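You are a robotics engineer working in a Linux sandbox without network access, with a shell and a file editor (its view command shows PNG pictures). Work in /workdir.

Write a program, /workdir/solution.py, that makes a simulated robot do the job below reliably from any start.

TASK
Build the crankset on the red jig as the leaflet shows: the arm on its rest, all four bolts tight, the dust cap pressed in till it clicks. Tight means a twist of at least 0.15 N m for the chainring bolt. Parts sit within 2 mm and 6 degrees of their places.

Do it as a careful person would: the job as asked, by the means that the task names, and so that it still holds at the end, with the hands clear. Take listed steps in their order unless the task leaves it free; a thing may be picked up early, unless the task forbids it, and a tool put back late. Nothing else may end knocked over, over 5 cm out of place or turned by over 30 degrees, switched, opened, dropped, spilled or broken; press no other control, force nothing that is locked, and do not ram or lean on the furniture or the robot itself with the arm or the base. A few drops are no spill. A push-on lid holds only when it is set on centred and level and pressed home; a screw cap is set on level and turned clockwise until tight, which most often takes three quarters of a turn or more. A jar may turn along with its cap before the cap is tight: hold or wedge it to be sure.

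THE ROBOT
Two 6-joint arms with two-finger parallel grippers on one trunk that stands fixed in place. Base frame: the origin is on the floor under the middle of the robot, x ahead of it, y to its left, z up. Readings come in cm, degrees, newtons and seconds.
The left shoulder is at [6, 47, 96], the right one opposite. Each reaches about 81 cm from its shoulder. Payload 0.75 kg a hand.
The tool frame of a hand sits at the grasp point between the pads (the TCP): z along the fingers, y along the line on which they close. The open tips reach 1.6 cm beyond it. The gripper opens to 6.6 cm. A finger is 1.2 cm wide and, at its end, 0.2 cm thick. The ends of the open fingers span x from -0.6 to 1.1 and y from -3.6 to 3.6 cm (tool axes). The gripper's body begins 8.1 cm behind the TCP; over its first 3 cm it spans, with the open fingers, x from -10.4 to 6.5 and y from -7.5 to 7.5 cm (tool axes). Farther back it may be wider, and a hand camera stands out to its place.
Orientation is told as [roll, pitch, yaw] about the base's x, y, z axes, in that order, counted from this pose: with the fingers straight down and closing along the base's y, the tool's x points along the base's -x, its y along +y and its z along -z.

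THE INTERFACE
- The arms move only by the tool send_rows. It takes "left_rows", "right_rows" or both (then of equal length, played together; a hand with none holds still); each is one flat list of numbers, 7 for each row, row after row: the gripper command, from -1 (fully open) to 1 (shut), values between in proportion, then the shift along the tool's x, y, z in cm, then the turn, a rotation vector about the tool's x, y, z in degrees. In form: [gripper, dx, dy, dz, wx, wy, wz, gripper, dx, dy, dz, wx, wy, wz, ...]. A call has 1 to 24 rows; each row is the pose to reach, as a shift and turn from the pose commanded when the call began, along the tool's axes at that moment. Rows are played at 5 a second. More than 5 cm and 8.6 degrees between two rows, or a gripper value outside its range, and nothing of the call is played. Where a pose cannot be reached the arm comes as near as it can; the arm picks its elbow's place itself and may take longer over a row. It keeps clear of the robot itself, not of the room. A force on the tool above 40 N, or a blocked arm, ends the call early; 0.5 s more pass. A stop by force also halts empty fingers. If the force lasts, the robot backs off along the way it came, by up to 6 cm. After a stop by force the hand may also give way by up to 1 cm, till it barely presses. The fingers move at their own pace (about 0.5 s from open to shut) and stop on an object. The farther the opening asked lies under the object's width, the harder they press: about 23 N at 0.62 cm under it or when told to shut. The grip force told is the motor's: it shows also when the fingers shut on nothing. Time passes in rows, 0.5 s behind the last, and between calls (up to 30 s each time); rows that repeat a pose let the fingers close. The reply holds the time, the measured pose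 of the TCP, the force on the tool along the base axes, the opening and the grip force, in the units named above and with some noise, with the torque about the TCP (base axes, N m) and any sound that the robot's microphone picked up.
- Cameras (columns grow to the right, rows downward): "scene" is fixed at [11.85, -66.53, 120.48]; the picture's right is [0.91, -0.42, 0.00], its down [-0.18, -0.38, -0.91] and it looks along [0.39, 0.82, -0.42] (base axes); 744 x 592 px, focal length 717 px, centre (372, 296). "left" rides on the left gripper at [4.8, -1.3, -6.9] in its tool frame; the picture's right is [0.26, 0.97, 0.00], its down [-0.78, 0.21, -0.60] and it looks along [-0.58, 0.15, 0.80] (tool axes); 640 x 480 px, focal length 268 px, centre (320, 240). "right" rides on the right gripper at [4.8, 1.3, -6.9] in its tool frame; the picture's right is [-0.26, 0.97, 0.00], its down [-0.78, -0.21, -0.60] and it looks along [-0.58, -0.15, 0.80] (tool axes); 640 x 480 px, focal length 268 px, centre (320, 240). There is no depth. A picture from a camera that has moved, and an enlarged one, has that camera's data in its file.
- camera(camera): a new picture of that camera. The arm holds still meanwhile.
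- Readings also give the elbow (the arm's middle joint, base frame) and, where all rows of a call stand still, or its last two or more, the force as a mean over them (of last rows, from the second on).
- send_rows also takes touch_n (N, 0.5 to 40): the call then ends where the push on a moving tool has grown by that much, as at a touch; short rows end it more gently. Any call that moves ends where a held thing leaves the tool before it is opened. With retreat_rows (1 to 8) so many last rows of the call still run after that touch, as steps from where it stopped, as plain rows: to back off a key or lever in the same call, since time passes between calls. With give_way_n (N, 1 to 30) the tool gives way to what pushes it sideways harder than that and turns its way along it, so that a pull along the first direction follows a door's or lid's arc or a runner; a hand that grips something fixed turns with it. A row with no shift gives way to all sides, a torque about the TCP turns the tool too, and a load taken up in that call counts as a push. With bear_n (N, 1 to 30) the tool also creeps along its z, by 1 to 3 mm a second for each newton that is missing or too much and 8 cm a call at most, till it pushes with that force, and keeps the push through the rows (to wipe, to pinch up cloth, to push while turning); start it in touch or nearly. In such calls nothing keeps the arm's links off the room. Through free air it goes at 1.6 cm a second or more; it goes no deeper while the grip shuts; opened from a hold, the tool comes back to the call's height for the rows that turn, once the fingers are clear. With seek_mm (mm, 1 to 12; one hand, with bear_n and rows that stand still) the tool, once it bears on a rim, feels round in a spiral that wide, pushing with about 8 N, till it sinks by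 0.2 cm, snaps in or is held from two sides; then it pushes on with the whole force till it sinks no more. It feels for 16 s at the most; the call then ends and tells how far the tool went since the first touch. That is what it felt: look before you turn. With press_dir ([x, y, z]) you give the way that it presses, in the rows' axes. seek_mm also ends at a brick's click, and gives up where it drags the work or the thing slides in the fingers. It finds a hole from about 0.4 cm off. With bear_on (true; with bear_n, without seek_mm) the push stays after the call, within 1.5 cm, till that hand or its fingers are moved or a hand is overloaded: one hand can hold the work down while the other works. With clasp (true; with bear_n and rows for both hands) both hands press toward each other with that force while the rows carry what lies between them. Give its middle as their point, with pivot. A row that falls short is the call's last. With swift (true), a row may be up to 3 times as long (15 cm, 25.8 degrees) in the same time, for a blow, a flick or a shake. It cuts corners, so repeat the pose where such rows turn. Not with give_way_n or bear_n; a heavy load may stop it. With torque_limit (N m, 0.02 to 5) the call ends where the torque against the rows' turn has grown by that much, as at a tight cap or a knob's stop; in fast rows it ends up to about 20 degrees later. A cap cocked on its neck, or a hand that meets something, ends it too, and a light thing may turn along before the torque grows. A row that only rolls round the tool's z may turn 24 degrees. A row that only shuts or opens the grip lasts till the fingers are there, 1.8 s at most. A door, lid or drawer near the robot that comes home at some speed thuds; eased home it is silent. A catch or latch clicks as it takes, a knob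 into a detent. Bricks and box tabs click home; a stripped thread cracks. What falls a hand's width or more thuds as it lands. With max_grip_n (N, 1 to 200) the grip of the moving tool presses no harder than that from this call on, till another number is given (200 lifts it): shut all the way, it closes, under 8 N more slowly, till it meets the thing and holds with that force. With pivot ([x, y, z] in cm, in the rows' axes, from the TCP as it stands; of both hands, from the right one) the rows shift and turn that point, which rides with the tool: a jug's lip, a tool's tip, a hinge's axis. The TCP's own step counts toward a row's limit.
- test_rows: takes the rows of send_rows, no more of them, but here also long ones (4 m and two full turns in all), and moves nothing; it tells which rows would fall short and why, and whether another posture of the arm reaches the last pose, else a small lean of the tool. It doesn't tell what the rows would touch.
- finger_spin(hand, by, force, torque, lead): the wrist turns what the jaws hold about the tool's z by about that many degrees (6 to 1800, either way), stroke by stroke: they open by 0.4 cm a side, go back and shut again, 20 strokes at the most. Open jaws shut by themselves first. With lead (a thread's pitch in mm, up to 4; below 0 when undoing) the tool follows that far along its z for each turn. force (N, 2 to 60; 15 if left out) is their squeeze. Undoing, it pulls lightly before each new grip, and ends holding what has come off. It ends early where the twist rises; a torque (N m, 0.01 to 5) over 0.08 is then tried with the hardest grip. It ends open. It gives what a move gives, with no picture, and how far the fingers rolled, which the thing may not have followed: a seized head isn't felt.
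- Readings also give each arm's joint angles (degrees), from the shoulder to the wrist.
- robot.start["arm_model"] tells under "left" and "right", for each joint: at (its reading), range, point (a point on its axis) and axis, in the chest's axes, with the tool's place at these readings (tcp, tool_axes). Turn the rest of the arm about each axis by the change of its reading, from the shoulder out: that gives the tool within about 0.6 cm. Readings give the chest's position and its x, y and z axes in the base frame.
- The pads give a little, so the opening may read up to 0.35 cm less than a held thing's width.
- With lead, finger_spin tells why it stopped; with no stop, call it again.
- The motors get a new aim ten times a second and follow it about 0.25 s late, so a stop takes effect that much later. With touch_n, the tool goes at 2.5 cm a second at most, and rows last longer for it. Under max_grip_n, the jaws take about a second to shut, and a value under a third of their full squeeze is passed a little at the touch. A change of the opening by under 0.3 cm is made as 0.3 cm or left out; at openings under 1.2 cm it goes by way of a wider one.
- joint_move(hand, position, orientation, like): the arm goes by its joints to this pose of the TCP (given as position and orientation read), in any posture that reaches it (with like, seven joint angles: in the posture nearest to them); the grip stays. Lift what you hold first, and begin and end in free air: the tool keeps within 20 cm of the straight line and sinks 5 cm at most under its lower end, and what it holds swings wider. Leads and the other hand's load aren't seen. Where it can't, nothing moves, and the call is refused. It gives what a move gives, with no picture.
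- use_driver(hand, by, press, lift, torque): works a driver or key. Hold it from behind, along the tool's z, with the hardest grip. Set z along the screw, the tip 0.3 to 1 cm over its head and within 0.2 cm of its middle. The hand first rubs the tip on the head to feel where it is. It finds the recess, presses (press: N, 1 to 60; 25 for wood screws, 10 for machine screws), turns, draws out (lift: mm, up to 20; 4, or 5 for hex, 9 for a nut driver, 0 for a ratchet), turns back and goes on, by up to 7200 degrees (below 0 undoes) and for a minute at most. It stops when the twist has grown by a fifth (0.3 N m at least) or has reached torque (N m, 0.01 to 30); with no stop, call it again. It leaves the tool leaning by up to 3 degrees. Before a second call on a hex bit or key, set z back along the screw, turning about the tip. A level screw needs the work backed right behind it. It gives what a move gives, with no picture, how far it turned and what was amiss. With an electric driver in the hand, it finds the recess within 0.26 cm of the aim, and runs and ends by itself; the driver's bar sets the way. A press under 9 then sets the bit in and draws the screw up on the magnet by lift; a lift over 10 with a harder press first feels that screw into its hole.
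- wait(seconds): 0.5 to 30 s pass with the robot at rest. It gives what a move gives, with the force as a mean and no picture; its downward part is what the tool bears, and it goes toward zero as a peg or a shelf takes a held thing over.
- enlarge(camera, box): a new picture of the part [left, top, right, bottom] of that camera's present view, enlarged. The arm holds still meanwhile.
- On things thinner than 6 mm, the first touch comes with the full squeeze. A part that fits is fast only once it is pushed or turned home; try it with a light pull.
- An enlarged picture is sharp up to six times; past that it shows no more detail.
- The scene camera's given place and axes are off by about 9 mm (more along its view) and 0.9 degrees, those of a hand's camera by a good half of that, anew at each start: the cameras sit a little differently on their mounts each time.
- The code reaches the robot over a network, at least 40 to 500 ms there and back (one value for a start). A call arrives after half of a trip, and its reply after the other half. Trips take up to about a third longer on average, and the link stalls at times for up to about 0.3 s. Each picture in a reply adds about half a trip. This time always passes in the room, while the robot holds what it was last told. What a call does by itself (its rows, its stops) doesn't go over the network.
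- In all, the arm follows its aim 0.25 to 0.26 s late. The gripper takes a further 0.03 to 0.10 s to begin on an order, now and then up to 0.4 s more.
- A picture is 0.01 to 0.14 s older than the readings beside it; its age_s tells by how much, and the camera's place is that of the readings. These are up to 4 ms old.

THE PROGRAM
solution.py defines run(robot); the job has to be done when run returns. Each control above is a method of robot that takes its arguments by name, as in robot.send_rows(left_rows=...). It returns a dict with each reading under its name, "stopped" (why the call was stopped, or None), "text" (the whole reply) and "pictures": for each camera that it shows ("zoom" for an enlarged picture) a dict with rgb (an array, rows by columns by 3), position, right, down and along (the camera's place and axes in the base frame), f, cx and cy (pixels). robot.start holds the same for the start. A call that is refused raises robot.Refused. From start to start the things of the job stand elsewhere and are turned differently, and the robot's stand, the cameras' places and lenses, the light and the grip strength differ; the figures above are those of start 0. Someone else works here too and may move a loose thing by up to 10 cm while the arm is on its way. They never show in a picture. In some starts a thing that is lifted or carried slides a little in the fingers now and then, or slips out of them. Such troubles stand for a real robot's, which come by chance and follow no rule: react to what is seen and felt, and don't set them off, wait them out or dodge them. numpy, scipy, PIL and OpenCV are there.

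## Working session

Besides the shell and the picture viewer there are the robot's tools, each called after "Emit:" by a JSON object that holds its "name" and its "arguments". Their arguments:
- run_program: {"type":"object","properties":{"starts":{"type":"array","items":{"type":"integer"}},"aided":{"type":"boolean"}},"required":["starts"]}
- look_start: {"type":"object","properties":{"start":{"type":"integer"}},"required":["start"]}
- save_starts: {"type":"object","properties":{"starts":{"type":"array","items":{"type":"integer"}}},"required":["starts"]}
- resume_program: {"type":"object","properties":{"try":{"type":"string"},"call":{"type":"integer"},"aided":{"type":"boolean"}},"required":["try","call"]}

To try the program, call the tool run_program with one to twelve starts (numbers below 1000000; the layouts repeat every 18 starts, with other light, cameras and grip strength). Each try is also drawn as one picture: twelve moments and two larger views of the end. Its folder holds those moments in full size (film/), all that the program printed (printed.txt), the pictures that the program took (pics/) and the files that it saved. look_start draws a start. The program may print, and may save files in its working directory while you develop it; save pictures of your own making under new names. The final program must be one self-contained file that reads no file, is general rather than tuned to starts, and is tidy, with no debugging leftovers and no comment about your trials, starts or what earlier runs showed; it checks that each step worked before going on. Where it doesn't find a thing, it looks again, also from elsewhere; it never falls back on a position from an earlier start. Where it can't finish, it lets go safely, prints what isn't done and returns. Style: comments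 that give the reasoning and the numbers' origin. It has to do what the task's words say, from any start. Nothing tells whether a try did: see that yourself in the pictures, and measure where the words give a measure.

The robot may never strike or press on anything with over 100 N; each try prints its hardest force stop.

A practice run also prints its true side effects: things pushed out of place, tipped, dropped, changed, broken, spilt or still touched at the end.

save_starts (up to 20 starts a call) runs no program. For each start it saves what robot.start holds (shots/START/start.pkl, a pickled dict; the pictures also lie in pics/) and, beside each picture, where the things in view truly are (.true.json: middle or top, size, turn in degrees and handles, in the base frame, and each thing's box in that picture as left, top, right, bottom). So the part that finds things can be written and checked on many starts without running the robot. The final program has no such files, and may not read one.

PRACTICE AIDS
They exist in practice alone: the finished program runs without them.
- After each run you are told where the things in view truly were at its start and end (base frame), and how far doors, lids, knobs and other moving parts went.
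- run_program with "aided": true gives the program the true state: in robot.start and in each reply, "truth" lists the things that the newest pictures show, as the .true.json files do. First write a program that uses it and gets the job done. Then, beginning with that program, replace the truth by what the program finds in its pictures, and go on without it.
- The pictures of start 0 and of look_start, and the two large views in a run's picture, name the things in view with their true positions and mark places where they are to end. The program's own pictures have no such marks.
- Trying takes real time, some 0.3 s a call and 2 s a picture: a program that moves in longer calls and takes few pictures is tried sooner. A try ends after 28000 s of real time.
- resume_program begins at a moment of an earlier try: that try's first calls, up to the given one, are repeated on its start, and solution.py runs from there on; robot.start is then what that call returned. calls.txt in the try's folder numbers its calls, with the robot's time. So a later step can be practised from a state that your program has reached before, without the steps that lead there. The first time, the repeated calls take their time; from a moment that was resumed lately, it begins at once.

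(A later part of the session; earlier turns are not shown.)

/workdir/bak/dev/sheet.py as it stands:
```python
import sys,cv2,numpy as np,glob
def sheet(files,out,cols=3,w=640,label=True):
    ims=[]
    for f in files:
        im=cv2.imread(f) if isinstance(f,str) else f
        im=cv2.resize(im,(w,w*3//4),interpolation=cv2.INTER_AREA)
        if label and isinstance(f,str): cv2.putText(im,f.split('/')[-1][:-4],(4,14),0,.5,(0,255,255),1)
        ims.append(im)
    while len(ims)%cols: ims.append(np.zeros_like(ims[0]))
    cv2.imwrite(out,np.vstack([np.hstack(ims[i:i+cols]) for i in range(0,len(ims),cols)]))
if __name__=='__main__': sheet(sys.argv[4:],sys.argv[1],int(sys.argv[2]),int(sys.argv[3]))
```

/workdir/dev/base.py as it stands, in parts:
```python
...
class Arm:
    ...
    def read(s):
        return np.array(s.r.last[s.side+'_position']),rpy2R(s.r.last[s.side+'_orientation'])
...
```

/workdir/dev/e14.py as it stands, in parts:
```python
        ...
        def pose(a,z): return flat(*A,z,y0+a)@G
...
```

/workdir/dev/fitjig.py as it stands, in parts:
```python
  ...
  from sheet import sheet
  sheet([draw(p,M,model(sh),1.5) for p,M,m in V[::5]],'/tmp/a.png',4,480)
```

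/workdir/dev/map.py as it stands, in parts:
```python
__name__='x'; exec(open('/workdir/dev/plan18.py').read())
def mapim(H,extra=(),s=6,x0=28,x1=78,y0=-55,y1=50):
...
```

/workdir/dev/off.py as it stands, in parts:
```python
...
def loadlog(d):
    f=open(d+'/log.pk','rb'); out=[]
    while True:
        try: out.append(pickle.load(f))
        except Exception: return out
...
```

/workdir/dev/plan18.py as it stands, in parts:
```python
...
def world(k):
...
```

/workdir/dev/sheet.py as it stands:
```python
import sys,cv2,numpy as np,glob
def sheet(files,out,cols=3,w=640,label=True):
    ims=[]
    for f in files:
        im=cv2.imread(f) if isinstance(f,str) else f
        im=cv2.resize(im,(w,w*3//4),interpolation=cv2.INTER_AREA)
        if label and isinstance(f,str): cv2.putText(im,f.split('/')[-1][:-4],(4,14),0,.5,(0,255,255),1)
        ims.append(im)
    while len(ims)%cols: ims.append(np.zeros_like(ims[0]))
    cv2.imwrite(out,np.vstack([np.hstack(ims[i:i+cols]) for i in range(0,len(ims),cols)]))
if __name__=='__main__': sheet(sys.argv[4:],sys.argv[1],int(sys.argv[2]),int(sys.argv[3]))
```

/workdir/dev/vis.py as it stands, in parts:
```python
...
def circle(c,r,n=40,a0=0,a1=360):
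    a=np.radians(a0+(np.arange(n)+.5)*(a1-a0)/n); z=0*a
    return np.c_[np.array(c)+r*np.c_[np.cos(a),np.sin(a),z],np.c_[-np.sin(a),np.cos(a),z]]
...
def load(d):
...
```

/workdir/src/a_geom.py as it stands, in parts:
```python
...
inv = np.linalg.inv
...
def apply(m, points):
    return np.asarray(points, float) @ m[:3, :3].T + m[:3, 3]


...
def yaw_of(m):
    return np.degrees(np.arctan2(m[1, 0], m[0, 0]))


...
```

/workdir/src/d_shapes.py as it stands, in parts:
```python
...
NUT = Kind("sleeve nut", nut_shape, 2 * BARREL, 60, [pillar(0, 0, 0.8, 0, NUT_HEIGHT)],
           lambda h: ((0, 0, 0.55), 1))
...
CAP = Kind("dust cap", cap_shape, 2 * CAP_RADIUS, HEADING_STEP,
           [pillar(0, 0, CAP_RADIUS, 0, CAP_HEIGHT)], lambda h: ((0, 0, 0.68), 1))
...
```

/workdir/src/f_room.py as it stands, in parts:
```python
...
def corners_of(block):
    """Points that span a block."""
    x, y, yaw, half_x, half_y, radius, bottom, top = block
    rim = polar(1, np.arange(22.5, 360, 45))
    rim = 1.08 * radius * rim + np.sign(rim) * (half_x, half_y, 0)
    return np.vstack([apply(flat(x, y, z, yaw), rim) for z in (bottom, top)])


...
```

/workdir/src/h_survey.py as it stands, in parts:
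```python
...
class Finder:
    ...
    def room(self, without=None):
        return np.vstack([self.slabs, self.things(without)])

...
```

```bash
cd /workdir; ls runs/023_start5 | head -30; cat dev/e17.py; for k in 1 13 5 7; do echo "-- $k"; cut -c1-200 runs/023_start$k/dbg.txt | head -14; cat runs/023_start$k/printed.txt | head -5; done
```

```text
calls.txt
dbg.txt
film
film.png
log.pk
notes.pkl
pics
printed.txt
solution.py
v0021_sight.jpg
v0026_load.jpg
v0026_mark.jpg
v0032_sight.jpg
import traceback
TR={}
def seen(*cams):
    TR.clear()
    for c in cams:
        for t in ROBOT.camera(camera=c).get('truth') or (): TR.setdefault(t['name'],[]).append(t)
def T(name,p):
    ts=TR.get(name) or ROBOT.things(name)
    t=min(ts,key=lambda t:norm(np.array(t['centre'])-p),default=None); return (np.array(t['centre']),t['yaw'],t['tilt']) if t else (np.zeros(3),0,0)
def extra(r): return str([l for l in r['text'].split('\n') if l and not l.startswith(('left','right','chest','time','truth'))])[:500]
KEYN='t-handle hex key'
def refind(H):
    L=H.left; L.travel(H.room(),L.viewpoint(H.room(),apply(H.jig,(3,0,2)),11,0,5),opening=6.6); v=L.look()
    f=find_slab(v,redness,jig_shape,PLATE,PLATE_TOP,H.jig,2.0,.1); show('jig',v,(jig_shape,f.pose)); dbg('jig',f.share,to_steps(inv(H.jig)@f.pose))
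    setjig(H,flat(*f.pose[:2,3],TABLE,yaw_of(f.pose)))
def setjig(H,p):
    H.jig=p; H.slabs[1]=placed(p,JIG_BLOCKS[:1])[0]; H.fixtures[1:6]=placed(p,JIG_BLOCKS[2:])
def run(robot):
    robot=Log(robot)
    try:
        H=Job(robot); R,L=H.right,H.left; nuts=robot.things('sleeve nut'); H.get_bearings(); home_jig=H.jig
        d=lambda t:norm(np.array(t['centre'])-L.base); nuts.sort(key=d)
        nut=Part(NUT,flat(*nuts[0]['centre'][:2],74+1.7*(nuts[0]['centre'][2]>75.6))); H.parts.append(nut); H.parts.sort(key=lambda p:norm(p.pose[:3,3]-L.base))
        K=H.board@flat(13.5,5.5,1.7,90); keyp=apply(K,(0,0,6))
        h=0; post=flat(*H.hole(h,POST_TOP)[:3,3],yaw_of(H.jig))
        goal=H.pick(L,nut,post@flat(0,0,-FLANGE,30)); H.insert(L,goal,FLANGE,post_shape,post); L.relax(); H.let_go(L); nut.pose=goal
        part=H.of_kind(BOLT)[0]; goal=H.pick(L,part,H.hole(h,NUT_TOP-.3)); H.insert(L,goal,.3,barrel_shape,H.hole(h,NUT_SEAT)); L.relax(); H.let_go(L); part.pose=goal
        # drag by the near left post
        old=H.jig; goal=old@flat(-1,-5.5,0,15); p=np.array([-3.68,-3.68,2.3]); g=grasp_at(p,wrap(L.bearing(apply(old,p))-yaw_of(old)),5)
        L.travel(H.room(),raised(old@g,4),opening=3.8); L.go(raised(old@g,1.5),old@g,pace=2); L.settle(old@g,(.2,.2)); L.grip(0); dbg('post',L.width,L.reply['left_contact_force'])
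        held=inv(L.tool)@old; end=goal@inv(held); poses=L.route([end],.8); aims,way=L.commands(poses); lead=np.zeros(6)
        for n in range(0,len(poses),3):
            L.send([forward(L.shoulder,backward(L.shoulder,a)+lead) for a in aims[n:n+3]]); e=L.joints_for(poses[n:n+3][-1])-L.q; lead=lead+.5*e*(1,0,1,1,1,1)
            dbg('drag',to_steps(inv(poses[n:n+3][-1]@held)@L.tool@held),lead,L.reply['left_contact_force'])
        L.relax(); est=L.tool@held; L.grip(3.8); L.go(raised(L.tool,4),free=False); dbg('est-goal',to_steps(inv(goal)@est)); setjig(H,flat(*est[:2,3],74,yaw_of(est))); refind(H)
        for q in (nut,part): q.pose=H.jig@inv(old)@q.pose
        L.travel(H.room(),L.viewpoint(H.room(),apply(part.pose,(0,0,1.9)),4))
        f=H.sight(L,part,.4); head=apply(f.pose,(0,0,1.9)); dbg('bolt',T('chainring bolt',head),head,norm((head-L.base)[:2]))
        H.park(L); H.park(R)
        R.bend=-1; R.anchor(reach_to(np.array([48,-50,104.]),-4,85))
        GR=grasp_at(np.array([-2.3,0,10.45]),0,82); GL=shift(0,0,10.9)@tool_axes(0,0)@shift(0,0,-.7)
        R.go(raised(K@GR,8),raised(K@GR,3.5),opening=3.4); show('keyhover',R.look())
        R.go(raised(K@GR,2),raised(K@GR,1),K@GR,pace=1.5); dbg('at',R.miss(K@GR,TIP))
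        R.grip(0); dbg('grip',R.width,R.reply['right_grip_force'])
        home=R.tool; R.go(raised(home,2),raised(home,6),pace=1.2,free=False)
        best=min(((R.strain(P@GR)+L.strain(P@GL),i,P) for i,P in enumerate(flat(x,y,79,a) for x in np.arange(-8,1,2)+H.board[0,3]-3 for y in range(0,16,2) for a in range(20,100,10))),key=lambda x:x[:2]); P=best[2]; dbg('meet',best[0],P[:3,3],yaw_of(P))
        P=meet=raised(best[2],3)
        R.go(raised(home,9),raised(P@GR,4),P@GR); P=R.tool@inv(GR)
        L.go(raised(P@GL,8),raised(P@GL,4),opening=3.6); show('Lhover',L.look())
        L.go(raised(P@GL,2),P@GL,pace=1.5); dbg('L settle',L.settle(P@GL,(.15,.15)))
        L.grip(0); dbg('L grip',L.width); R.grip(3.6); R.go(R.tool@shift(0,0,-2),R.tool@shift(0,0,-7),R.tool@shift(0,0,-13)@turn(1,15),pace=2,free=False); show('Lheld',L.look())
        for a in (0,90,-90):
            L.go(P@turn(2,a)@GL); show('Rsee%d'%a,R.look()); dbg('held',a,T(KEYN,P[:3,3]),apply(L.tool@inv(GL),(0,0,5.9)),L.width)
        def hand(z): return flat(*head[:2],head[2]+z,L.bearing(head))@GL
        L.go(raised(P@GL,4),hand(3),hand(.7)); L.settle(hand(.7),(.1,.1)); show('Lover',L.look())
        seen('scene','left','right'); k,b=T(KEYN,head),T('chainring bolt',head); dbg('over',k,b,k[0]-b[0])
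        for n in range(3):
            t0=L.reply['time']; r=robot.use_driver(hand='left',by=2600,press=10,lift=5,torque=.3); L.take(r); seen('scene','left','right')
            dbg('driver',r['time']-t0,r['stopped'],extra(r),[k for k in r if not k.startswith(('left','right','chest'))],T(KEYN,head),T('chainring bolt',head),L.miss(hand(0),inv(GL)[:3,3]),tilt_of(L.tool@inv(GL)))
            cv2.imwrite('t%d.jpg'%n,np.zeros((2,2),'u1'))
            L.aim=forward(L.shoulder,L.slack(L.q)); L.go(raised(L.tool,1.5),free=False); L.anchor(); show('Lheld',L.look())
            if n<2: L.go(hand(1.5),hand(.5)); L.settle(hand(.5),(.1,.1)); cv2.imwrite('s%d.jpg'%n,np.zeros((2,2),'u1'))
        P=meet; L.go(raised(L.tool,4),raised(P@GL,4),P@GL); P=L.tool@inv(GL)
        R.go(P@GR@shift(0,0,-8),P@GR@shift(0,0,-3)); show('Rsee',R.look()); R.go(P@GR,pace=1.5); dbg('R back',R.miss(P@GR,TIP)); R.grip(0); dbg(R.width)
        L.grip(3.6); L.go(raised(L.tool,2),raised(L.tool,6),pace=2,free=False); show('keyheld',R.look()); H.park(L)
        R.go(raised(R.tool,4),raised(home,9),raised(home,5.2)); show('keyup',R.look()); seen('scene'); dbg('ret',T(KEYN,keyp),keyp,R.miss(raised(home,5.2),inv(GR)[:3,3]))
        for n in range(4):
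            R.go(raised(home,4.8),raised(home,3.6),pace=.4,free=False); m=R.miss(raised(home,3.6),inv(GR)[:3,3]); dbg('tap',m,R.reply['right_contact_force'])
            if m[2]>-.3: break
        R.go(raised(home,.3),pace=1,free=False)
        show('keyheld',R.look()); R.grip(3.6); R.go(R.tool@shift(0,0,-4),free=False); show('end',R.look()); seen('scene'); dbg(T(KEYN,keyp))
        # push back
        at=lambda J,d:J@grasp_at(np.array([5.5,-6.18-d,.45]),90,35)
        L.travel(H.room(),raised(at(H.jig,1.2),2),at(H.jig,1.2),opening=6.6); show('push',L.look()); L.go(at(H.jig,0),at(home_jig,-.5),pace=.8,free=False); dbg('pushed',L.miss(at(home_jig,0),TIP),L.reply['left_contact_force'])
        L.go(L.tool@shift(0,0,-2),free=False); setjig(H,home_jig); refind(H)
    except Mishap as e: dbg('MISHAP',e)
    except Exception: print(traceback.format_exc()[-900:])
    finally: robot.save()
-- 1
[10 14] left [ 0.    0.04 -0.07 -1.1  -1.34  0.32] [52.81 21.47 73.89] -90.4 [0.33 0.25 0.25 0.24 0.31] [0.79 0.86 0.95 0.95 0.81]
[18 26] right [-0.    0.05  0.32 -0.08 -0.44  2.  ] [ 48.16 -19.89  74.04] -90.6 [0.26 0.14 0.17 0.21 0.34] [0.68 0.83 0.91 0.83 0.75]
[19 30]   plan left 0.724 lean 10
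[21 32]   sight sleeve nut 0.828 [-0.33  0.25  0.07 -0.01  0.01  4.74]
[21 32]   plan left 0.749 lean 10
[23 35]      tap [ 1.19 -1.24  1.77] 0.045
[24 37]      tap [ 0.53 -0.88  2.27] -0.241
[25 38]      tap [-1.01  0.42 -1.87] -0.374
[26 40]      tap [-1.02  0.15 -0.56] -0.007
[27 41]   gripped [-0.05  0.09 -0.06 -0.01] width 0.87 33.6
[30 46]   load 0.946 [ 0.02  0.    0.03  0.06  0.01 -1.21]
[30 46]   mark 0.623 [ 0.02  0.03 -0.01 -0.   -0.01 -0.07] tilt 0.334
[31 47]      tap [ 0.42 -0.02  1.91] -0.221
[34 51]   plan left 1.536 lean 25
-- 13
[10 14] left [-0.   -0.06 -0.1   2.88 -2.08 -0.51] [48.47 16.26 73.92] -89.1 [0.31 0.46 0.26 0.27 0.32] [0.86 0.95 0.96 0.93 0.89]
[18 25] right [-0.   -0.11  0.02 -1.03 -3.33  1.18] [ 42.94 -21.    73.98] -88.4 [0.08 0.25 0.27 0.28 0.39] [0.89 0.87 0.93 0.89 0.68]
[19 28]   plan left 0.408 lean 10
[21 31]   sight sleeve nut 0.868 [ 0.81 -0.31 -0.07  0.03 -0.03 -8.52]
[21 31]   plan left 0.505 lean 10
[23 34]   gripped [0.1  0.   0.08 0.02] width 0.87 27.9
[26 39]   load 0.926 [-0.01  0.    0.04 -0.08 -0.01  0.11]
[26 39]   mark 0.776 [ 0.    0.   -0.04 -0.    0.    0.03] tilt 0.019
[27 41]      tap [ 0.21 -0.08  1.17] 0.049
[28 42]      tap [-1.22  0.32 -0.75] 0.078
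[29 44]      tap [-1.9  -0.31 -0.73] 0.023
[30 45]      tap [-0.42 -0.11  1.74] -0.057
[33 49]   plan left 0.884 lean 15
[35 51]   sight bolt 0.809 [ 0.3   0.46 -0.01  0.04  0.01 -0.  ]
-- 5
[10 18] left [ 0.   -0.01 -0.15  3.42  3.93  3.48] [48.51 26.34 73.99] -88.8 [0.3  0.22 0.27 0.18 0.22] [0.85 0.87 0.95 0.97 0.87]
[18 34] right [-0.   -0.06  0.05  3.53  0.34  2.92] [ 43.39 -15.45  73.82] -88.6 [0.21 0.17 0.21 0.19 0.37] [0.85 0.88 0.87 0.82 0.66]
[19 38]   plan left 0.027 lean 0
[21 41]   sight sleeve nut 0.934 [ 0.78 -0.26  0.02 -0.   -0.04 26.86]
[21 41]   plan left 0.012 lean 0
[23 46]   gripped [-0.03 -0.15  0.13  0.1 ] width 0.87 32.5
[26 50]   load 0.921 [-0.01 -0.    0.07  0.1  -0.13 -0.15]
[26 50]   mark 0.772 [ 0.04  0.05 -0.03  0.02 -0.02 -0.01] tilt 0.468
[27 53]      tap [ 0.4  -0.19  1.96] -0.037
[30 58]   plan left 0.064 lean 5
[32 61]   sight bolt 0.132 [-0.49 -0.23  0.08 -0.04  0.01  0.  ]
[32 61] MISHAP the bolt is not where it was
-- 7
[10 14] left [ 0.   -0.03  0.06 -4.26 -0.16  3.16] [47.26 16.5  73.94] -91.4 [0.14 0.22 0.17 0.17 0.2 ] [0.88 0.95 0.99 0.95 0.87]
[18 26] right [ 0.   -0.05  0.55  1.36 -5.03  2.24] [ 42.19 -21.67  73.91] -89.9 [0.25 0.15 0.3  0.17 0.29] [0.76 0.9  0.89 0.84 0.7 ]
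[19 29]   plan left 0.353 lean 10
[21 31]   sight sleeve nut 0.941 [-1.27  0.43  0.08 -0.1   0.04 -9.61]
[21 31]   plan left 0.276 lean 10
[23 35]      tap [ 0.61 -0.41  3.26] 0.119
[24 36]      tap [ 0.76  0.73 -1.38] 0.008
[25 37]   gripped [ 0.1  -0.04 -0.14  0.01] width 0.88 31.5
[28 41]   load 0.932 [-0.01 -0.01  0.04  0.   -0.07 -0.1 ]
[28 41]   mark 0.775 [-0.01  0.02 -0.06 -0.02  0.01  0.06] tilt 0.116
[29 43]      tap [-0.5   0.45 -0.24] -0.201
[30 44]      tap [-0.07 -0.23 -0.49] 0.084
[31 46]      tap [-0.   -0.11  1.92] 0.075
[34 49]   plan left 1.405 lean 20
```

```bash
cd /workdir; for k in 1 13 7; do echo "-- $k"; grep -n "post\|drag\|est-goal\|\] jig\|pushed" runs/023_start$k/dbg.txt | cut -c1-200; done; cat > /tmp/lay.py <<'E'
exec(open('/workdir/dev/plan18.py').read().split("def dry")[0])
ims=[]
for k in (0,4,6,8,10,14,17,2,9):
    H=world(k); s=4; im=np.full((90*s,150*s,3),255,'u1'); f=lambda p:(int((80-p[1])*s),int((90-p[0])*s))
    for b in H.room()[1:]:
        c=corners_of(b)[:8]; cv2.polylines(im,[np.array([f(p) for p in c])],True,(0,0,0))
    for p in H.parts:
        if p.kind.upright in(NUT,CAP): cv2.circle(im,f(p.pose[:3,3]),4,(0,0,255) if p.kind is CAP else (255,0,0) if p.kind is NUT else (0,160,0),-1)
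    for a in H.arms: cv2.circle(im,f(a.base),5,(0,0,0),-1); cv2.circle(im,f(a.base),int(58.7*s),(180,180,180))
    cv2.putText(im,str(k),(5,25),0,.8,(0,0,0),2); ims.append(im)
cv2.imwrite('/tmp/a.png',np.vstack([np.hstack(ims[i:i+3]) for i in(0,3,6)]))
E
rm -f /tmp/a.png; python3 /tmp/lay.py; python3 dev/sheet.py /tmp/b.png 3 600 shots/8/pics/000_scene.png shots/10/pics/000_scene.png shots/0/pics/000_scene.png shots/4/pics/000_scene.png shots/6/pics/000_scene.png shots/17/pics/000_scene.png
```

```text
-- 1
23:[51 75] post 2.37 [4.9, -2.6, 6.6]
24:[52 77] drag [ 0.17  0.85  0.1   1.12 -0.46 -1.16] [-0.23  0.    0.47 -0.06  0.39 -0.78] [22.8, -10.1, -14.3]
25:[53 78] drag [ 0.12  0.39  0.05  0.18 -0.18  0.42] [-0.31  0.    0.83 -0.06  0.32 -0.65] [22.2, -9.9, -13.5]
26:[54 79] drag [ 0.23  0.34  0.11  0.59 -0.47  0.2 ] [-0.33  0.    0.95 -0.16  0.62 -0.48] [20.1, -8.5, -10.9]
27:[57 83] est-goal [ 0.21  0.23  0.11  0.5  -0.42  0.39]
28:[59 85] jig 0.923 [ 0.07 -0.04  0.04 -0.25  0.02 -1.21]
-- 13
20:[48 68] post 2.33 [3.2, -2.8, 5.8]
21:[49 69] drag [ 0.12  0.88  0.13  1.29 -0.62 -1.05] [-0.3   0.    0.23 -0.18  0.61 -0.7 ] [19.6, -10.8, -12.7]
22:[50 70] drag [ 0.13  0.7   0.07  0.75 -0.24 -0.13] [-0.5   0.    0.59 -0.47  0.78 -0.77] [20.1, -12.3, -8.0]
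23:[51 71] drag [ 0.22  0.58  0.12  0.51 -0.57 -0.16] [-0.73  0.    0.85 -0.5   1.02 -1.04] [21.1, -13.2, -12.4]
24:[54 74] est-goal [ 0.26  0.52  0.12  0.45 -0.66 -0.06]
25:[56 76] jig 0.916 [ 0.1  -0.02 -0.    0.01  0.06 -1.61]
53:[140 236] pushed [4.27 4.18 0.3  3.31] [-13.0, -17.1, -6.3]
54:[143 240] jig 0.071 [ 0.62  0.07 -0.38  0.94 -0.53 -3.43]
-- 7
21:[49 70] post 2.33 [-4.6, 3.1, 4.9]
22:[50 71] drag [ 0.02  0.7   0.12  0.84 -0.38 -0.13] [-0.24  0.    0.22 -0.19  0.33 -0.18] [19.2, -14.0, -15.4]
23:[51 72] drag [ 0.03  0.48  0.1   0.33 -0.41  0.41] [-0.45  0.    0.38 -0.19  0.49 -0.17] [17.9, -14.1, -11.1]
24:[52 73] drag [ 0.17  0.51  0.15  0.5  -0.46  0.13] [-0.63  0.    0.58 -0.31  0.67 -0.19] [20.6, -14.1, -13.0]
25:[55 76] est-goal [ 0.17  0.5   0.16  0.58 -0.5   0.24]
26:[57 78] jig 0.925 [ 0.07 -0.04  0.04 -0.19 -0.05 -1.48]
57:[144 254] pushed [4.51 3.83 0.35 3.13] [-12.9, -16.0, -7.1]
58:[147 258] jig 0.323 [ 1.28 -4.36 -0.16 -1.89 -0.3  13.66]
```

View /tmp/a.png

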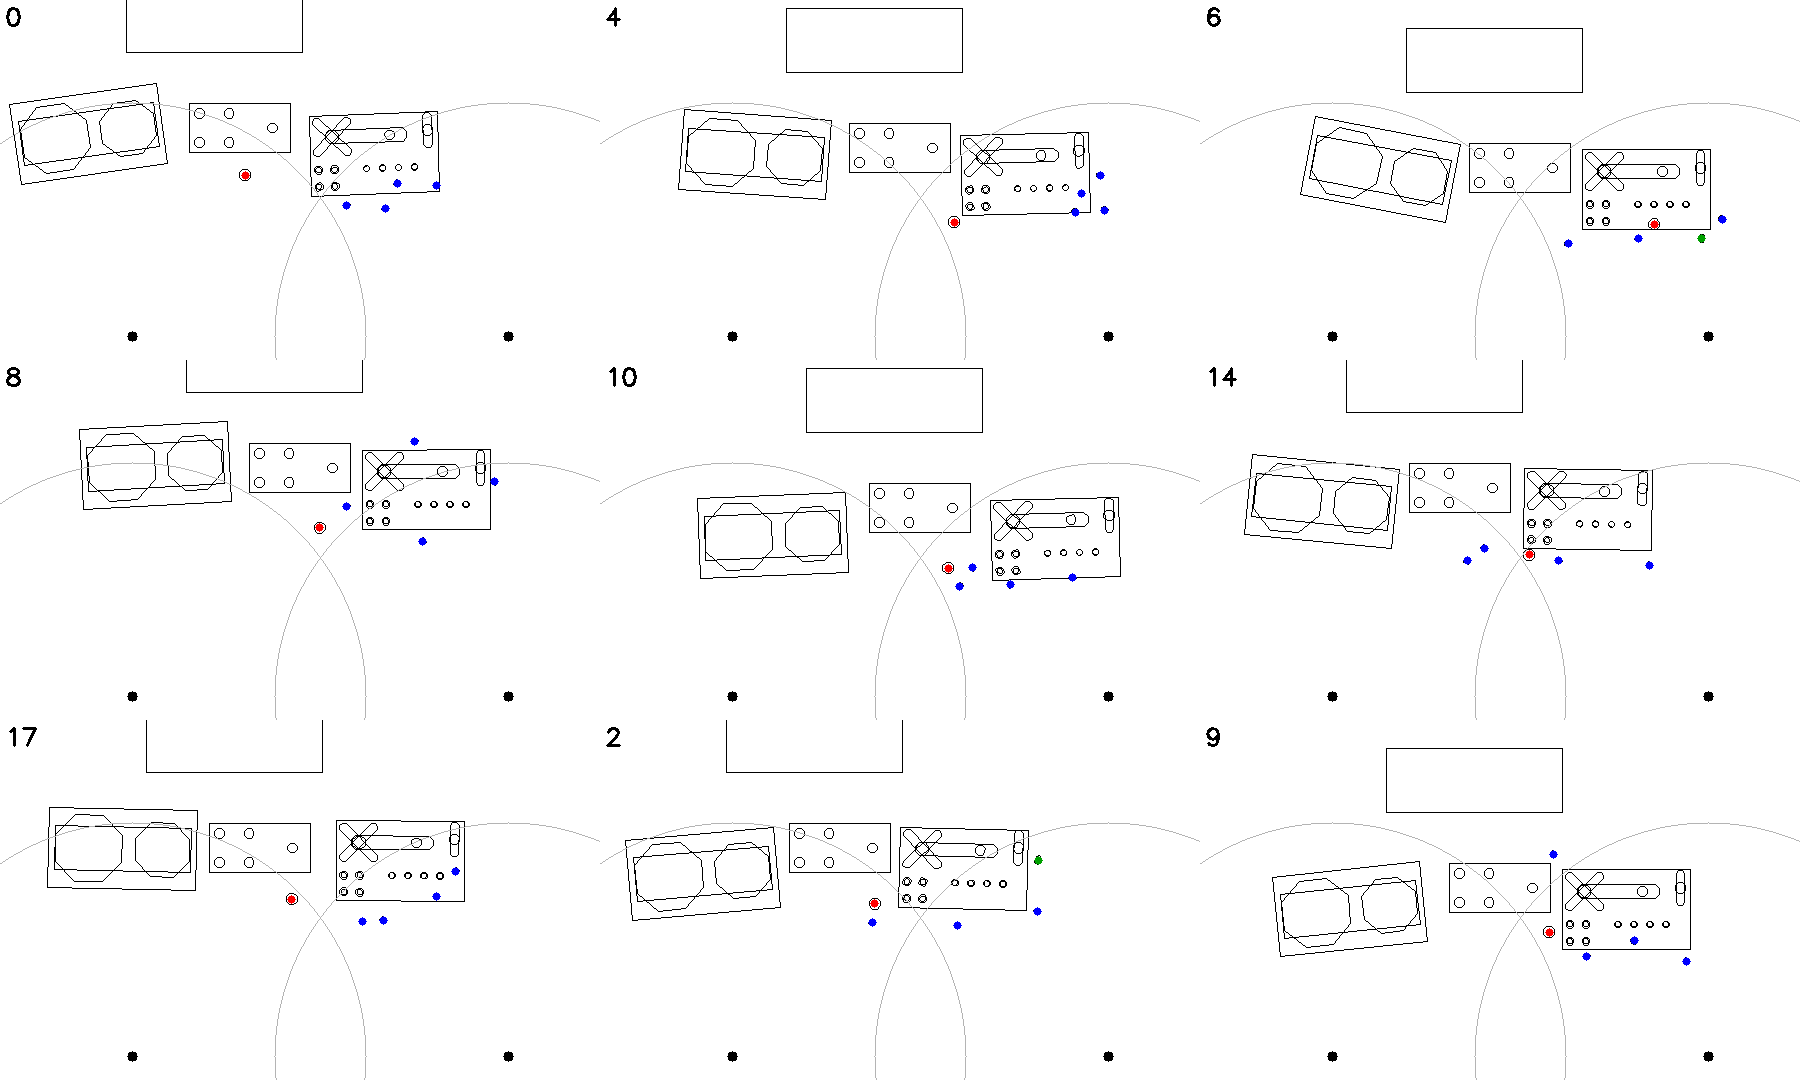

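View /tmp/b.png

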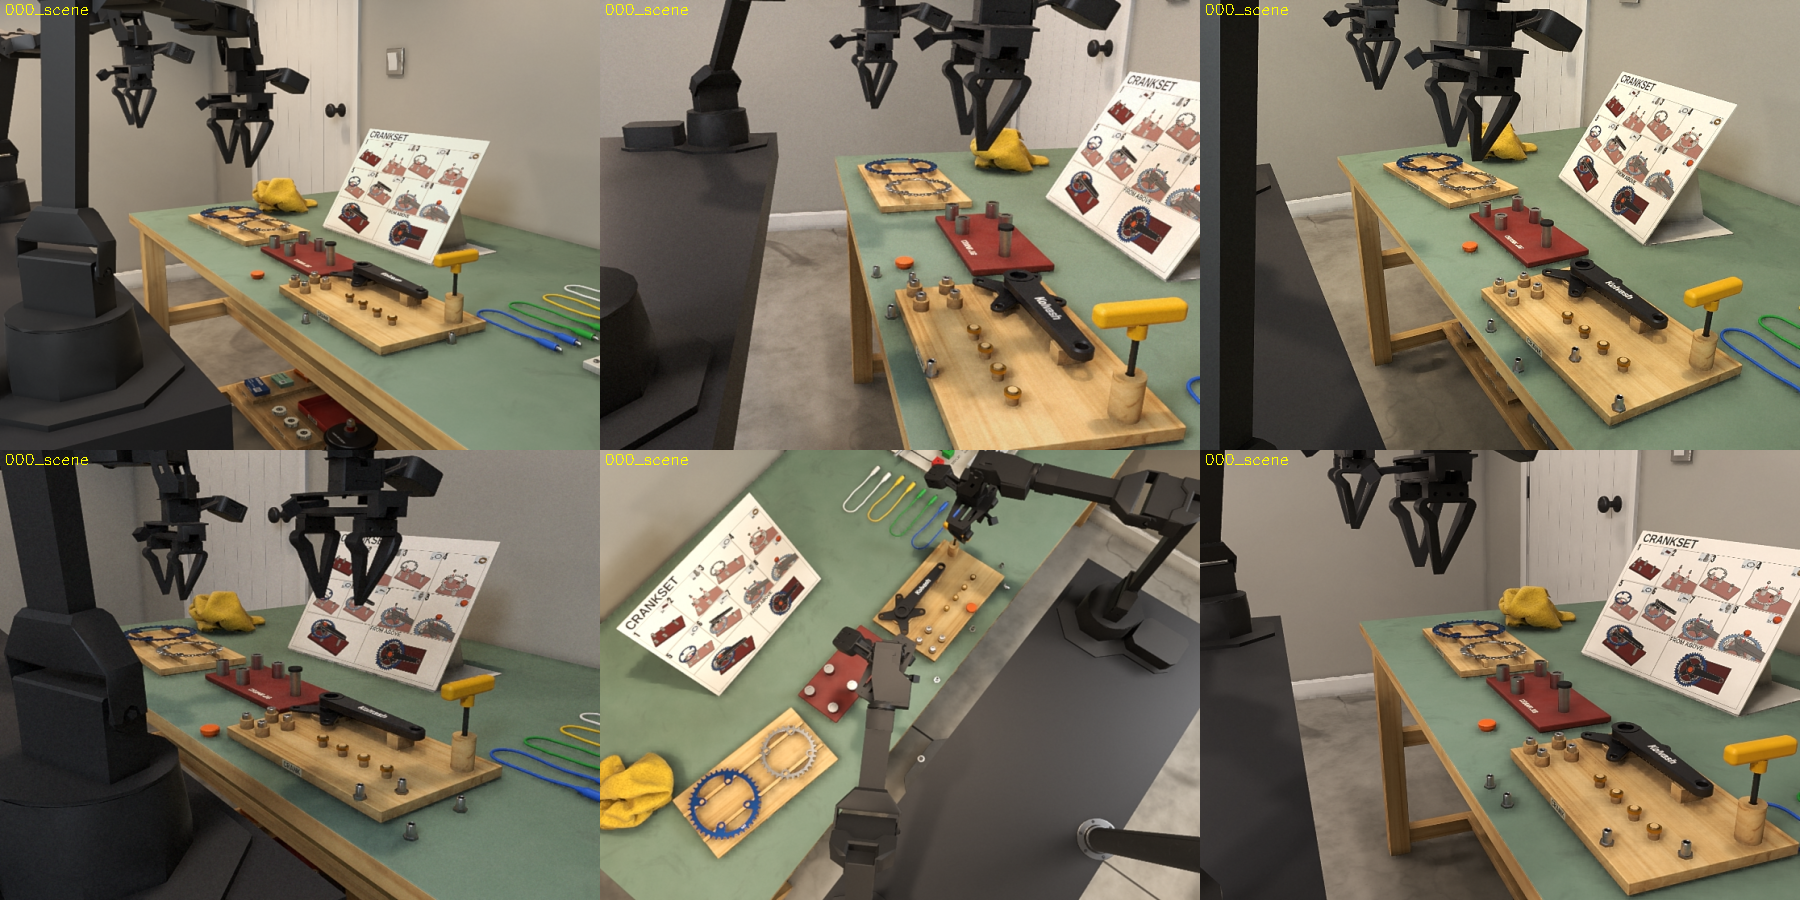

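```bash
cd /workdir; grep -h -B7 -A9 "sight crank" runs/021_start13/dbg.txt | grep -v "tap \[" | cut -c1-150 | head -24; for d in 021_start29 021_start1 021_start24 024_start5 024_start1; do echo $d; grep -h "sight crank\|GIVE" runs/$d/dbg.txt | cut -c1-120; done; cat > /tmp/q3.py <<'E'
exec(open('/workdir/dev/off.py').read())
for d in ('014_start1','015_start1'):
    last=None
    for i,(n,k,r) in enumerate(loadlog('/workdir/runs/'+d)):
        for t in r.get('truth') or ():
            if t['name']=='crank' and (last is None or t['foot_top_z']!=last): last=t['foot_top_z']; print(d,i,t['centre'],t['tilt'],t['foot_top_z'],r['left_width'],r['right_width'])
E
python3 /tmp/q3.py | head -20; ls runs/021_start13/*sight*.jpg | wc -l
```

```text
[269 417]   mark 0.447 [ 0.08  0.08  0.   -0.01  0.02  0.02] tilt 0.586
[271 420]   seat 0.716 0.725
[275 423]   sight large chainring 0.757 [ 0.   -0.05  0.07 -0.12  0.36 -0.39]
[275 423] == 13 crank
[275 423]   direct inf relay 12.461 right [34.8   6.79 74.  ] 75.0
[276 429]   plan right 6.581 lean 25
[278 432]   sight crank 0.686 [-0.15 -0.04  0.01  0.32 -0.43  0.15]
[278 432]   plan right 6.66 lean 20
[282 438]   gripped [ 0.   -0.07 -0.04 -0.01] width 3.25 28.2
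[283 440] MISHAP the right arm stopped: stopped in row 3 (right hand): the held thing left the tool; the commanded pose is now the measured one
[290 449]   large crank 0.821 123 [ 47.06 -10.37  76.57] -88.564
[290 449]   direct inf relay 12.145 right [34.8   6.79 74.  ] 75.0
[290 449]   plan right 6.266 lean 25
[292 468]   sight crank 0.737 [-0.01 -0.05 -0.05  0.13 -1.28  0.25]
[292 468]   plan right 6.499 lean 25
[298 477]   gripped [-0.01 -0.    0.05 -0.1 ] width 3.25 27.8
[302 487]   load 0.648 [ 0.02 -0.02  0.06 -0.06  0.02  0.  ]
[302 487]   load 0.67 [ 0.02 -0.02  0.07 -0.02  0.   -0.01]
[303 490]   down 0.257 0.188 [1.8, 3.2, -4.1]
[304 492]   down 0.045 0.188 [-4.7, -8.4, -2.3]
[307 500]   plan left 1.935 lean 5
[309 503]   sight crank 0.594 [-0.23 -0.4   0.26  0.05  4.51  0.98]
[309 503]   plan left 2.519 lean 15
[313 508]   gripped [-0.   -0.02 -0.11 -0.08] width 3.25 27.6
021_start29
[318 580]   sight crank 0.704 [-0.09 -0.09  0.01 -0.09  0.08  0.13]
[330 609]   sight crank 0.754 [-0.5   0.32  0.19 -0.16  4.36  0.78]
[350 645]   sight crank 0.659 [-0.03 -0.   -0.05  0.04 -0.21 -0.34]
[674 1494] GIVE UP the dust cap has not clicked
021_start1
[334 543]   sight crank 0.711 [ 0.02 -0.02  0.02 -0.08  0.32  0.04]
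[348 570]   sight crank 0.65 [ 0.11 -0.16  0.15 -0.06  4.26 -0.61]
[364 598]   sight crank 0.423 [ 0.12 -0.04  0.27 -0.69 -0.9  -1.42]
[373 613]   sight crank 0.726 [-0.01 -0.08  0.19 -0.52  1.2   0.09]
[387 632]   sight crank 0.618 [ 0.02 -0.02 -0.15 -0.16 -0.65 -0.48]
[653 1180] GIVE UP the left arm stopped: stopped in row 5 (left hand): the force on the tool passed its limit at 40 N (t
021_start24
[139 202] GIVE UP the lying sleeve nut cannot be stood up
024_start5
[392 751]   sight crank 0.617 [ 0.2   2.06 -0.07  0.04  0.26 -0.17]
[400 765]   sight crank 0.747 [ 0.06  0.04 -0.01 -0.39 -0.48 -0.52]
[414 792]   sight crank 0.746 [ 0.11 -0.02 -0.05  0.03 -0.29  0.02]
[422 805]   sight crank 0.757 [-0.06  0.   -0.02  0.01  0.14 -0.  ]
[430 818]   sight crank 0.759 [ 0.02 -0.   -0.07  0.1  -0.14  0.11]
[438 832]   sight crank 0.763 [ 0.01 -0.01 -0.05 -0.08  0.09 -0.09]
[439 834] GIVE UP the left arm stopped: stopped in row 2 (left hand): the force on the tool passed its limit at 40 N (th
024_start1
[279 453]   sight crank 0.668 [ 0.02 -0.03  0.04 -0.08  0.35  0.03]
[293 480]   sight crank 0.677 [ 0.2  -0.15  0.01  0.13  3.68 -0.52]
[307 500]   sight crank 0.631 [-0.03 -0.02 -0.12 -0.22 -0.47 -0.25]
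[593 907] GIVE UP the bolt is nowhere to be seen
014_start1 0 [52.9, -16.4, 77.8] 0 [76.5, 79.2] 2.39 2.16
014_start1 138 [52.7, -16.7, 79.3] 0 [77.9, 80.8] 2.51 3.22
014_start1 139 [37.7, -3.8, 75.9] 1 [74.4, 77.4] 2.51 3.22
54Traceback (most recent call last):
  File "/tmp/q3.py", line 6, in <module>
    if t['name']=='crank' and (last is None or t['foot_top_z']!=last): last=t['foot_top_z']; print(d,i,t['centre'],t['tilt'],t['foot_top_z'],r['left_width'],r['right_width'])
                                                                                                                                             ~^^^^^^^^^^^^^^
KeyError: 'left_width'
```

```bash
cd /workdir; cat > /tmp/n.py <<'E'
exec(open('/workdir/dev/plan18.py').read().split("def dry")[0])
for k in range(18):
    H=world(k)
    print(k,'board',H.board[:2,3].round(1),round(yaw_of(H.board)),' '.join('%s(%.1f,%.1f%s)'%('C' if p.kind is CAP else 'N' if p.kind is NUT else 'L%.0f'%yaw_of(p.pose),*apply(inv(H.board),p.pose[:3,3])[:2],'^'*int(p.pose[2,3]>75)) for p in H.parts if p.kind.upright in(NUT,CAP)))
E
python3 /tmp/n.py; grep -h "speck sleeve nut False\|stand up" runs/02[01]_start{20,24,30}/dbg.txt 2>/dev/null | cut -c1-140; ls runs/020_start20 runs/020_start30 runs/020_start24 | grep speck | tr '\n' ' '
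```

```text
0 board [ 51.5 -13.6] -88 C(-32.5,-4.2) N(-7.3,-12.7) N(2.2,-13.7) N(5.4,-7.5^) N(15.2,-8.4^)
1 board [ 48.2 -20.2] -91 N(-31.9,-15.4) N(-22.5,-15.7) N(-4.9,-13.3) N(14.9,-6.4^) C(17.1,-11.7)
2 board [ 52.8 -10.9] -91 N(-22.5,-14.0) C(-22.0,-9.3) N(-1.2,-14.3) N(18.6,-10.3) L-21(18.5,2.6)
3 board [ 47.5 -16.6] -90 N(-16.7,-12.5) N(-6.7,-4.3^) N(-4.6,13.0) C(12.8,-13.1) N(17.1,2.4)
4 board [ 46.5 -26.4] -89 C(-18.2,-11.5) N(12.2,-9.8^) N(13.9,-5.2^) N(19.6,-9.4) N(18.6,-0.8)
5 board [ 44.1 -15.4] -90 C(-35.1,-10.0) N(-28.4,-9.9) N(4.4,-14.6) N(10.8,-7.3^) N(15.3,-8.2^)
6 board [ 42.5 -31.6] -90 N(-19.6,-13.4) N(-2.1,-12.2) C(2.0,-8.6^) L4(13.8,-12.1) N(18.9,-7.3)
7 board [ 42.5 -21.6] -90 N(-18.7,-9.9) N(-21.1,-5.7) C(-9.4,-12.8) N(10.1,4.7^) N(17.7,-11.6)
8 board [ 57.5 -26.6] -90 C(-26.7,-9.4) N(-19.9,-4.1) N(-0.9,-12.8) N(-2.9,12.1) N(17.0,2.1)
9 board [ 42.5 -26.6] -90 C(-19.3,-5.5) N(-9.9,-11.6) N(-18.2,14.0) N(1.9,-7.7^) N(15.0,-12.8)
10 board [ 45.4 -33.9] -89 C(-27.0,-6.7) N(-24.3,-11.2) N(-20.9,-6.7) N(-11.6,-11.3) N(4.1,-9.9^)
11 board [ 42.5 -21.6] -90 C(-20.8,-12.4) N(0.8,-12.5) N(-3.9,13.1) N(10.0,-14.2) N(17.4,0.5)
12 board [ 42.5 -31.6] -90 N(-3.2,-14.3) N(2.5,-12.3) C(9.3,-13.4) N(17.3,-13.0) L-175(18.6,2.3)
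13 board [ 42.7 -21. ] -88 C(-21.3,-10.6) N(-14.2,-14.4) N(-7.7,-13.2) N(12.7,-8.2^) N(17.8,0.4)
14 board [ 52.6 -17. ] -91 N(-30.0,-13.3) N(-25.9,-10.0) C(-14.6,-11.5) N(-7.1,-12.8) N(15.6,-13.6)
15 board [ 52.5 -16.6] -90 N(-31.1,-6.7) C(-1.3,-12.8) N(-0.2,-7.9^) N(19.5,-10.2) N(17.7,-0.0)
16 board [ 42.2 -26. ] -90 N(-22.2,-4.8) N(-9.1,-13.7) N(5.2,-13.5) N(18.9,-11.4) C(19.9,-2.2)
17 board [ 54.7 -20.1] -90 C(-27.1,-9.7) N(-9.4,-15.2) N(-4.2,-14.7) N(9.2,-8.7^) N(13.8,-2.4^)
[26 33]   speck sleeve nut False 0.184 98 [43.65 -2.17 75.12]
[27 33]   speck sleeve nut False 0.168 95 [43.13 -5.02 75.16]
[28 33]   speck sleeve nut False 0.279 104 [ 42.88 -12.04  73.99]
[31 43]   speck sleeve nut False 0.327 110 [ 30.4  -45.18  74.  ]
[33 43]   speck sleeve nut False 0.29 100 [ 33.17 -46.79  75.7 ]
[34 43]   speck sleeve nut False 0.405 42 [ 26.29 -34.09  74.  ]
[37 50]   speck sleeve nut False 0.212 104 [43.03 -6.66 75.15]
[38 50]   speck sleeve nut False 0.236 106 [43.7  -5.2  75.04]
[40 50]   speck sleeve nut False 0.253 95 [43.47 -3.42 75.07]
[41 50]   speck sleeve nut False 0.202 104 [ 43.8  -20.71  75.57]
[42 50]   speck sleeve nut False 0.269 104 [ 41.97 -11.47  75.7 ]
[43 50]   speck sleeve nut False 0.238 101 [ 46.94 -18.    75.7 ]
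[48 64]   speck sleeve nut False 0.178 101 [43.73 -5.29 75.04]
[49 64]   speck sleeve nut False 0.136 110 [42.8  -7.67 75.16]
[50 64]   speck sleeve nut False 0.163 104 [43.68 -2.1  75.15]
[51 64]   speck sleeve nut False 0.191 89 [43.74 -3.85 75.18]
[52 64]   speck sleeve nut False 0.255 110 [ 52.47 -16.21  74.02]
[53 64]   speck sleeve nut False 0.228 101 [ 53.14 -12.11  75.15]
[54 64]   speck sleeve nut False 0.236 110 [42.93 11.31 75.2 ]
[58 80]   speck sleeve nut False 0.218 110 [42.72 -1.45 75.15]
[59 80]   speck sleeve nut False 0.216 102 [43.2  -3.68 75.12]
[60 80]   speck sleeve nut False 0.204 108 [42.75 -5.28 75.15]
[61 80]   speck sleeve nut False 0.2 100 [43.21 -6.58 75.04]
[62 80]   speck sleeve nut False 0.284 81 [43.46 12.27 73.98]
[63 80]   speck sleeve nut False 0.23 100 [ 43.59 -12.44  73.99]
[66 90]   speck sleeve nut False 0.208 106 [43.16 -1.13 75.19]
[67 90]   speck sleeve nut False 0.151 106 [43.22 -6.33 75.15]
[68 90]   speck sleeve nut False 0.232 95 [42.93 -4.93 75.1 ]
[69 90]   speck sleeve nut False 0.23 100 [26.73  1.57 74.02]
[70 90]   speck sleeve nut False 0.42 69 [26.35  4.52 74.  ]
[71 90]   speck sleeve nut False 0.309 110 [42.35 11.55 75.16]
[72 90]   speck sleeve nut False 0.3 100 [ 52.34 -15.9   73.91]
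[75 97]   speck sleeve nut False 0.22 100 [43.85 -5.04 75.16]
[76 97]   speck sleeve nut False 0.311 61 [43.77 -2.96 75.12]
[77 97]   speck sleeve nut False 0.181 94 [43.78 -6.04 75.16]
[78 97]   speck sleeve nut False 0.219 96 [ 52.63 -16.14  73.87]
[79 97]   speck sleeve nut False 0.23 100 [ 53.12 -11.55  75.13]
[80 97]   speck sleeve nut False 0.236 110 [ 43.2  -12.39  74.  ]
[84 112]   speck sleeve nut False 0.202 104 [43.07 -7.32 75.17]
[85 112]   speck sleeve nut False 0.192 104 [43.12 -1.94 75.17]
[86 112]   speck sleeve nut False 0.212 99 [43.76 -6.12 75.19]
[87 112]   speck sleeve nut False 0.275 102 [ 42.43 -12.62  75.15]
[88 112]   speck sleeve nut False 0.27 100 [ 25.03 -20.31  74.06]
[89 112]   speck sleeve nut False 0.337 101 [ 26.42 -24.42  74.03]
[90 112]   speck sleeve nut False 0.38 100 [ 26.42 -21.16  74.03]
[93 122]   speck sleeve nut False 0.527 110 [ 31.97 -46.09  74.03]
[139 202]   stand up [np.float64(inf), np.float64(inf), np.float64(inf), np.float64(inf)] [33.58 11.16 74.95]
```

```bash
cd /workdir; ls runs/021_start24/v0031* runs/021_start24/v0093* runs/020_start20/*.jpg runs/020_start30/*.jpg runs/020_start24/*.jpg | tr '\n' ' ' | cut -c1-900; echo; grep -l "" runs/020_start20/dbg.txt; cut -c1-140 runs/020_start20/dbg.txt | head; python3 - <<'E'
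import json,glob
for k in (2,20,6,24,12,30):
    for f in sorted(glob.glob(f'/workdir/shots/{k}/pics/*.true.json')):
        for t in json.load(open(f))['things']:
            if t['name']=='sleeve nut' and t['tilt']>45: print(k,f[-20:],{a:b for a,b in t.items() if a not in('name',)})
E
rm -f /tmp/a.png; python3 dev/sheet.py /tmp/a.png 2 640 runs/021_start24/v0031_speck.jpg runs/021_start24/v0093_speck.jpg
```

```text
runs/020_start20/v0013_over.jpg runs/020_start20/v0015_over.jpg runs/020_start20/v0017_over.jpg runs/020_start20/v0019_over.jpg runs/020_start20/v0031_over.jpg runs/020_start20/v0033_over.jpg runs/020_start20/v0035_over.jpg runs/020_start20/v0037_over.jpg runs/020_start24/v0013_over.jpg runs/020_start24/v0015_over.jpg runs/020_start24/v0017_over.jpg runs/020_start24/v0019_over.jpg runs/020_start24/v0031_over.jpg runs/020_start24/v0033_over.jpg runs/020_start24/v0035_over.jpg runs/020_start24/v0037_over.jpg runs/020_start30/v0013_over.jpg runs/020_start30/v0015_over.jpg runs/020_start30/v0017_over.jpg runs/020_start30/v0019_over.jpg runs/020_start30/v0031_over.jpg runs/020_start30/v0033_over.jpg runs/020_start30/v0035_over.jpg runs/020_start30/v0037_over.jpg runs/021_start24/v0031_speck.jpg runs/021_start24/v0093_speck.jpg 

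runs/020_start20/dbg.txt
[11 17] left [ 0.   -0.03  0.01 -0.38  0.14  4.29] [57.98 26.45 74.02] -90.0 [0.23 0.25 0.14 0.24 0.19] [0.85 0.86 0.96 0.94 0.91]
[29 45] right [-0.    0.01 -0.01 -0.67 -3.45 -2.  ] [ 52.91 -10.82  73.93] -92.2 [0.17 0.15 0.13 0.12 0.3 ] [0.9  0.86 0.75 0.7  0.7 ]
2 s/000_left.true.json {'centre': [55.0, -29.5, 74.6], 'size': [1.4, 1.6, 1.7], 'yaw': -21.0, 'tilt': 99, 'foot_top_z': [73.4, 75.8]}
2 /000_right.true.json {'centre': [55.0, -29.5, 74.6], 'size': [1.4, 1.6, 1.7], 'yaw': -21.0, 'tilt': 99, 'foot_top_z': [73.4, 75.8], 'box': [249, 256, 262, 265]}
2 /000_scene.true.json {'centre': [55.0, -29.5, 74.6], 'size': [1.4, 1.6, 1.7], 'yaw': -21.0, 'tilt': 99, 'foot_top_z': [73.4, 75.8], 'box': [643, 412, 661, 428]}
20 s/000_left.true.json {'centre': [55.0, -29.5, 74.6], 'size': [1.4, 1.6, 1.7], 'yaw': -21.0, 'tilt': 99, 'foot_top_z': [73.4, 75.8]}
20 /000_right.true.json {'centre': [55.0, -29.5, 74.6], 'size': [1.4, 1.6, 1.7], 'yaw': -21.0, 'tilt': 99, 'foot_top_z': [73.4, 75.8], 'box': [251, 254, 263, 262]}
20 /000_scene.true.json {'centre': [55.0, -29.5, 74.6], 'size': [1.4, 1.6, 1.7], 'yaw': -21.0, 'tilt': 99, 'foot_top_z': [73.4, 75.8], 'box': [610, 410, 624, 423]}
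6 s/000_left.true.json {'centre': [30.4, -45.4, 74.6], 'size': [1.4, 1.6, 1.7], 'yaw': 4.0, 'tilt': 99, 'foot_top_z': [73.8, 75.4]}
6 /000_right.true.json {'centre': [30.4, -45.4, 74.6], 'size': [1.4, 1.6, 1.7], 'yaw': 4.0, 'tilt': 99, 'foot_top_z': [73.8, 75.4]}
6 /000_scene.true.json {'centre': [30.4, -45.4, 74.6], 'size': [1.4, 1.6, 1.7], 'yaw': 4.0, 'tilt': 99, 'foot_top_z': [73.8, 75.4], 'box': [499, 176, 508, 184]}
24 s/000_left.true.json {'centre': [30.4, -45.4, 74.6], 'size': [1.4, 1.6, 1.7], 'yaw': 4.0, 'tilt': 99, 'foot_top_z': [73.8, 75.4]}
24 /000_right.true.json {'centre': [30.4, -45.4, 74.6], 'size': [1.4, 1.6, 1.7], 'yaw': 4.0, 'tilt': 99, 'foot_top_z': [73.8, 75.4], 'box': [214, 90, 230, 109]}
24 /000_scene.true.json {'centre': [30.4, -45.4, 74.6], 'size': [1.4, 1.6, 1.7], 'yaw': 4.0, 'tilt': 99, 'foot_top_z': [73.8, 75.4], 'box': [418, 509, 442, 530]}
12 s/000_left.true.json {'centre': [44.8, -50.2, 74.6], 'size': [1.4, 1.6, 1.7], 'yaw': -175.0, 'tilt': 99, 'foot_top_z': [73.4, 75.8]}
12 /000_right.true.json {'centre': [44.8, -50.2, 74.6], 'size': [1.4, 1.6, 1.7], 'yaw': -175.0, 'tilt': 99, 'foot_top_z': [73.4, 75.8], 'box': [262, 199, 274, 209]}
12 /000_scene.true.json {'centre': [44.8, -50.2, 74.6], 'size': [1.4, 1.6, 1.7], 'yaw': -175.0, 'tilt': 99, 'foot_top_z': [73.4, 75.8], 'box': [611, 506, 636, 531]}
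30 s/000_left.true.json {'centre': [44.8, -50.2, 74.6], 'size': [1.4, 1.6, 1.7], 'yaw': -175.0, 'tilt': 99, 'foot_top_z': [73.4, 75.8]}
30 /000_right.true.json {'centre': [44.8, -50.2, 74.6], 'size': [1.4, 1.6, 1.7], 'yaw': -175.0, 'tilt': 99, 'foot_top_z': [73.4, 75.8], 'box': [270, 219, 282, 229]}
30 /000_scene.true.json {'centre': [44.8, -50.2, 74.6], 'size': [1.4, 1.6, 1.7], 'yaw': -175.0, 'tilt': 99, 'foot_top_z': [73.4, 75.8], 'box': [532, 507, 554, 530]}
```

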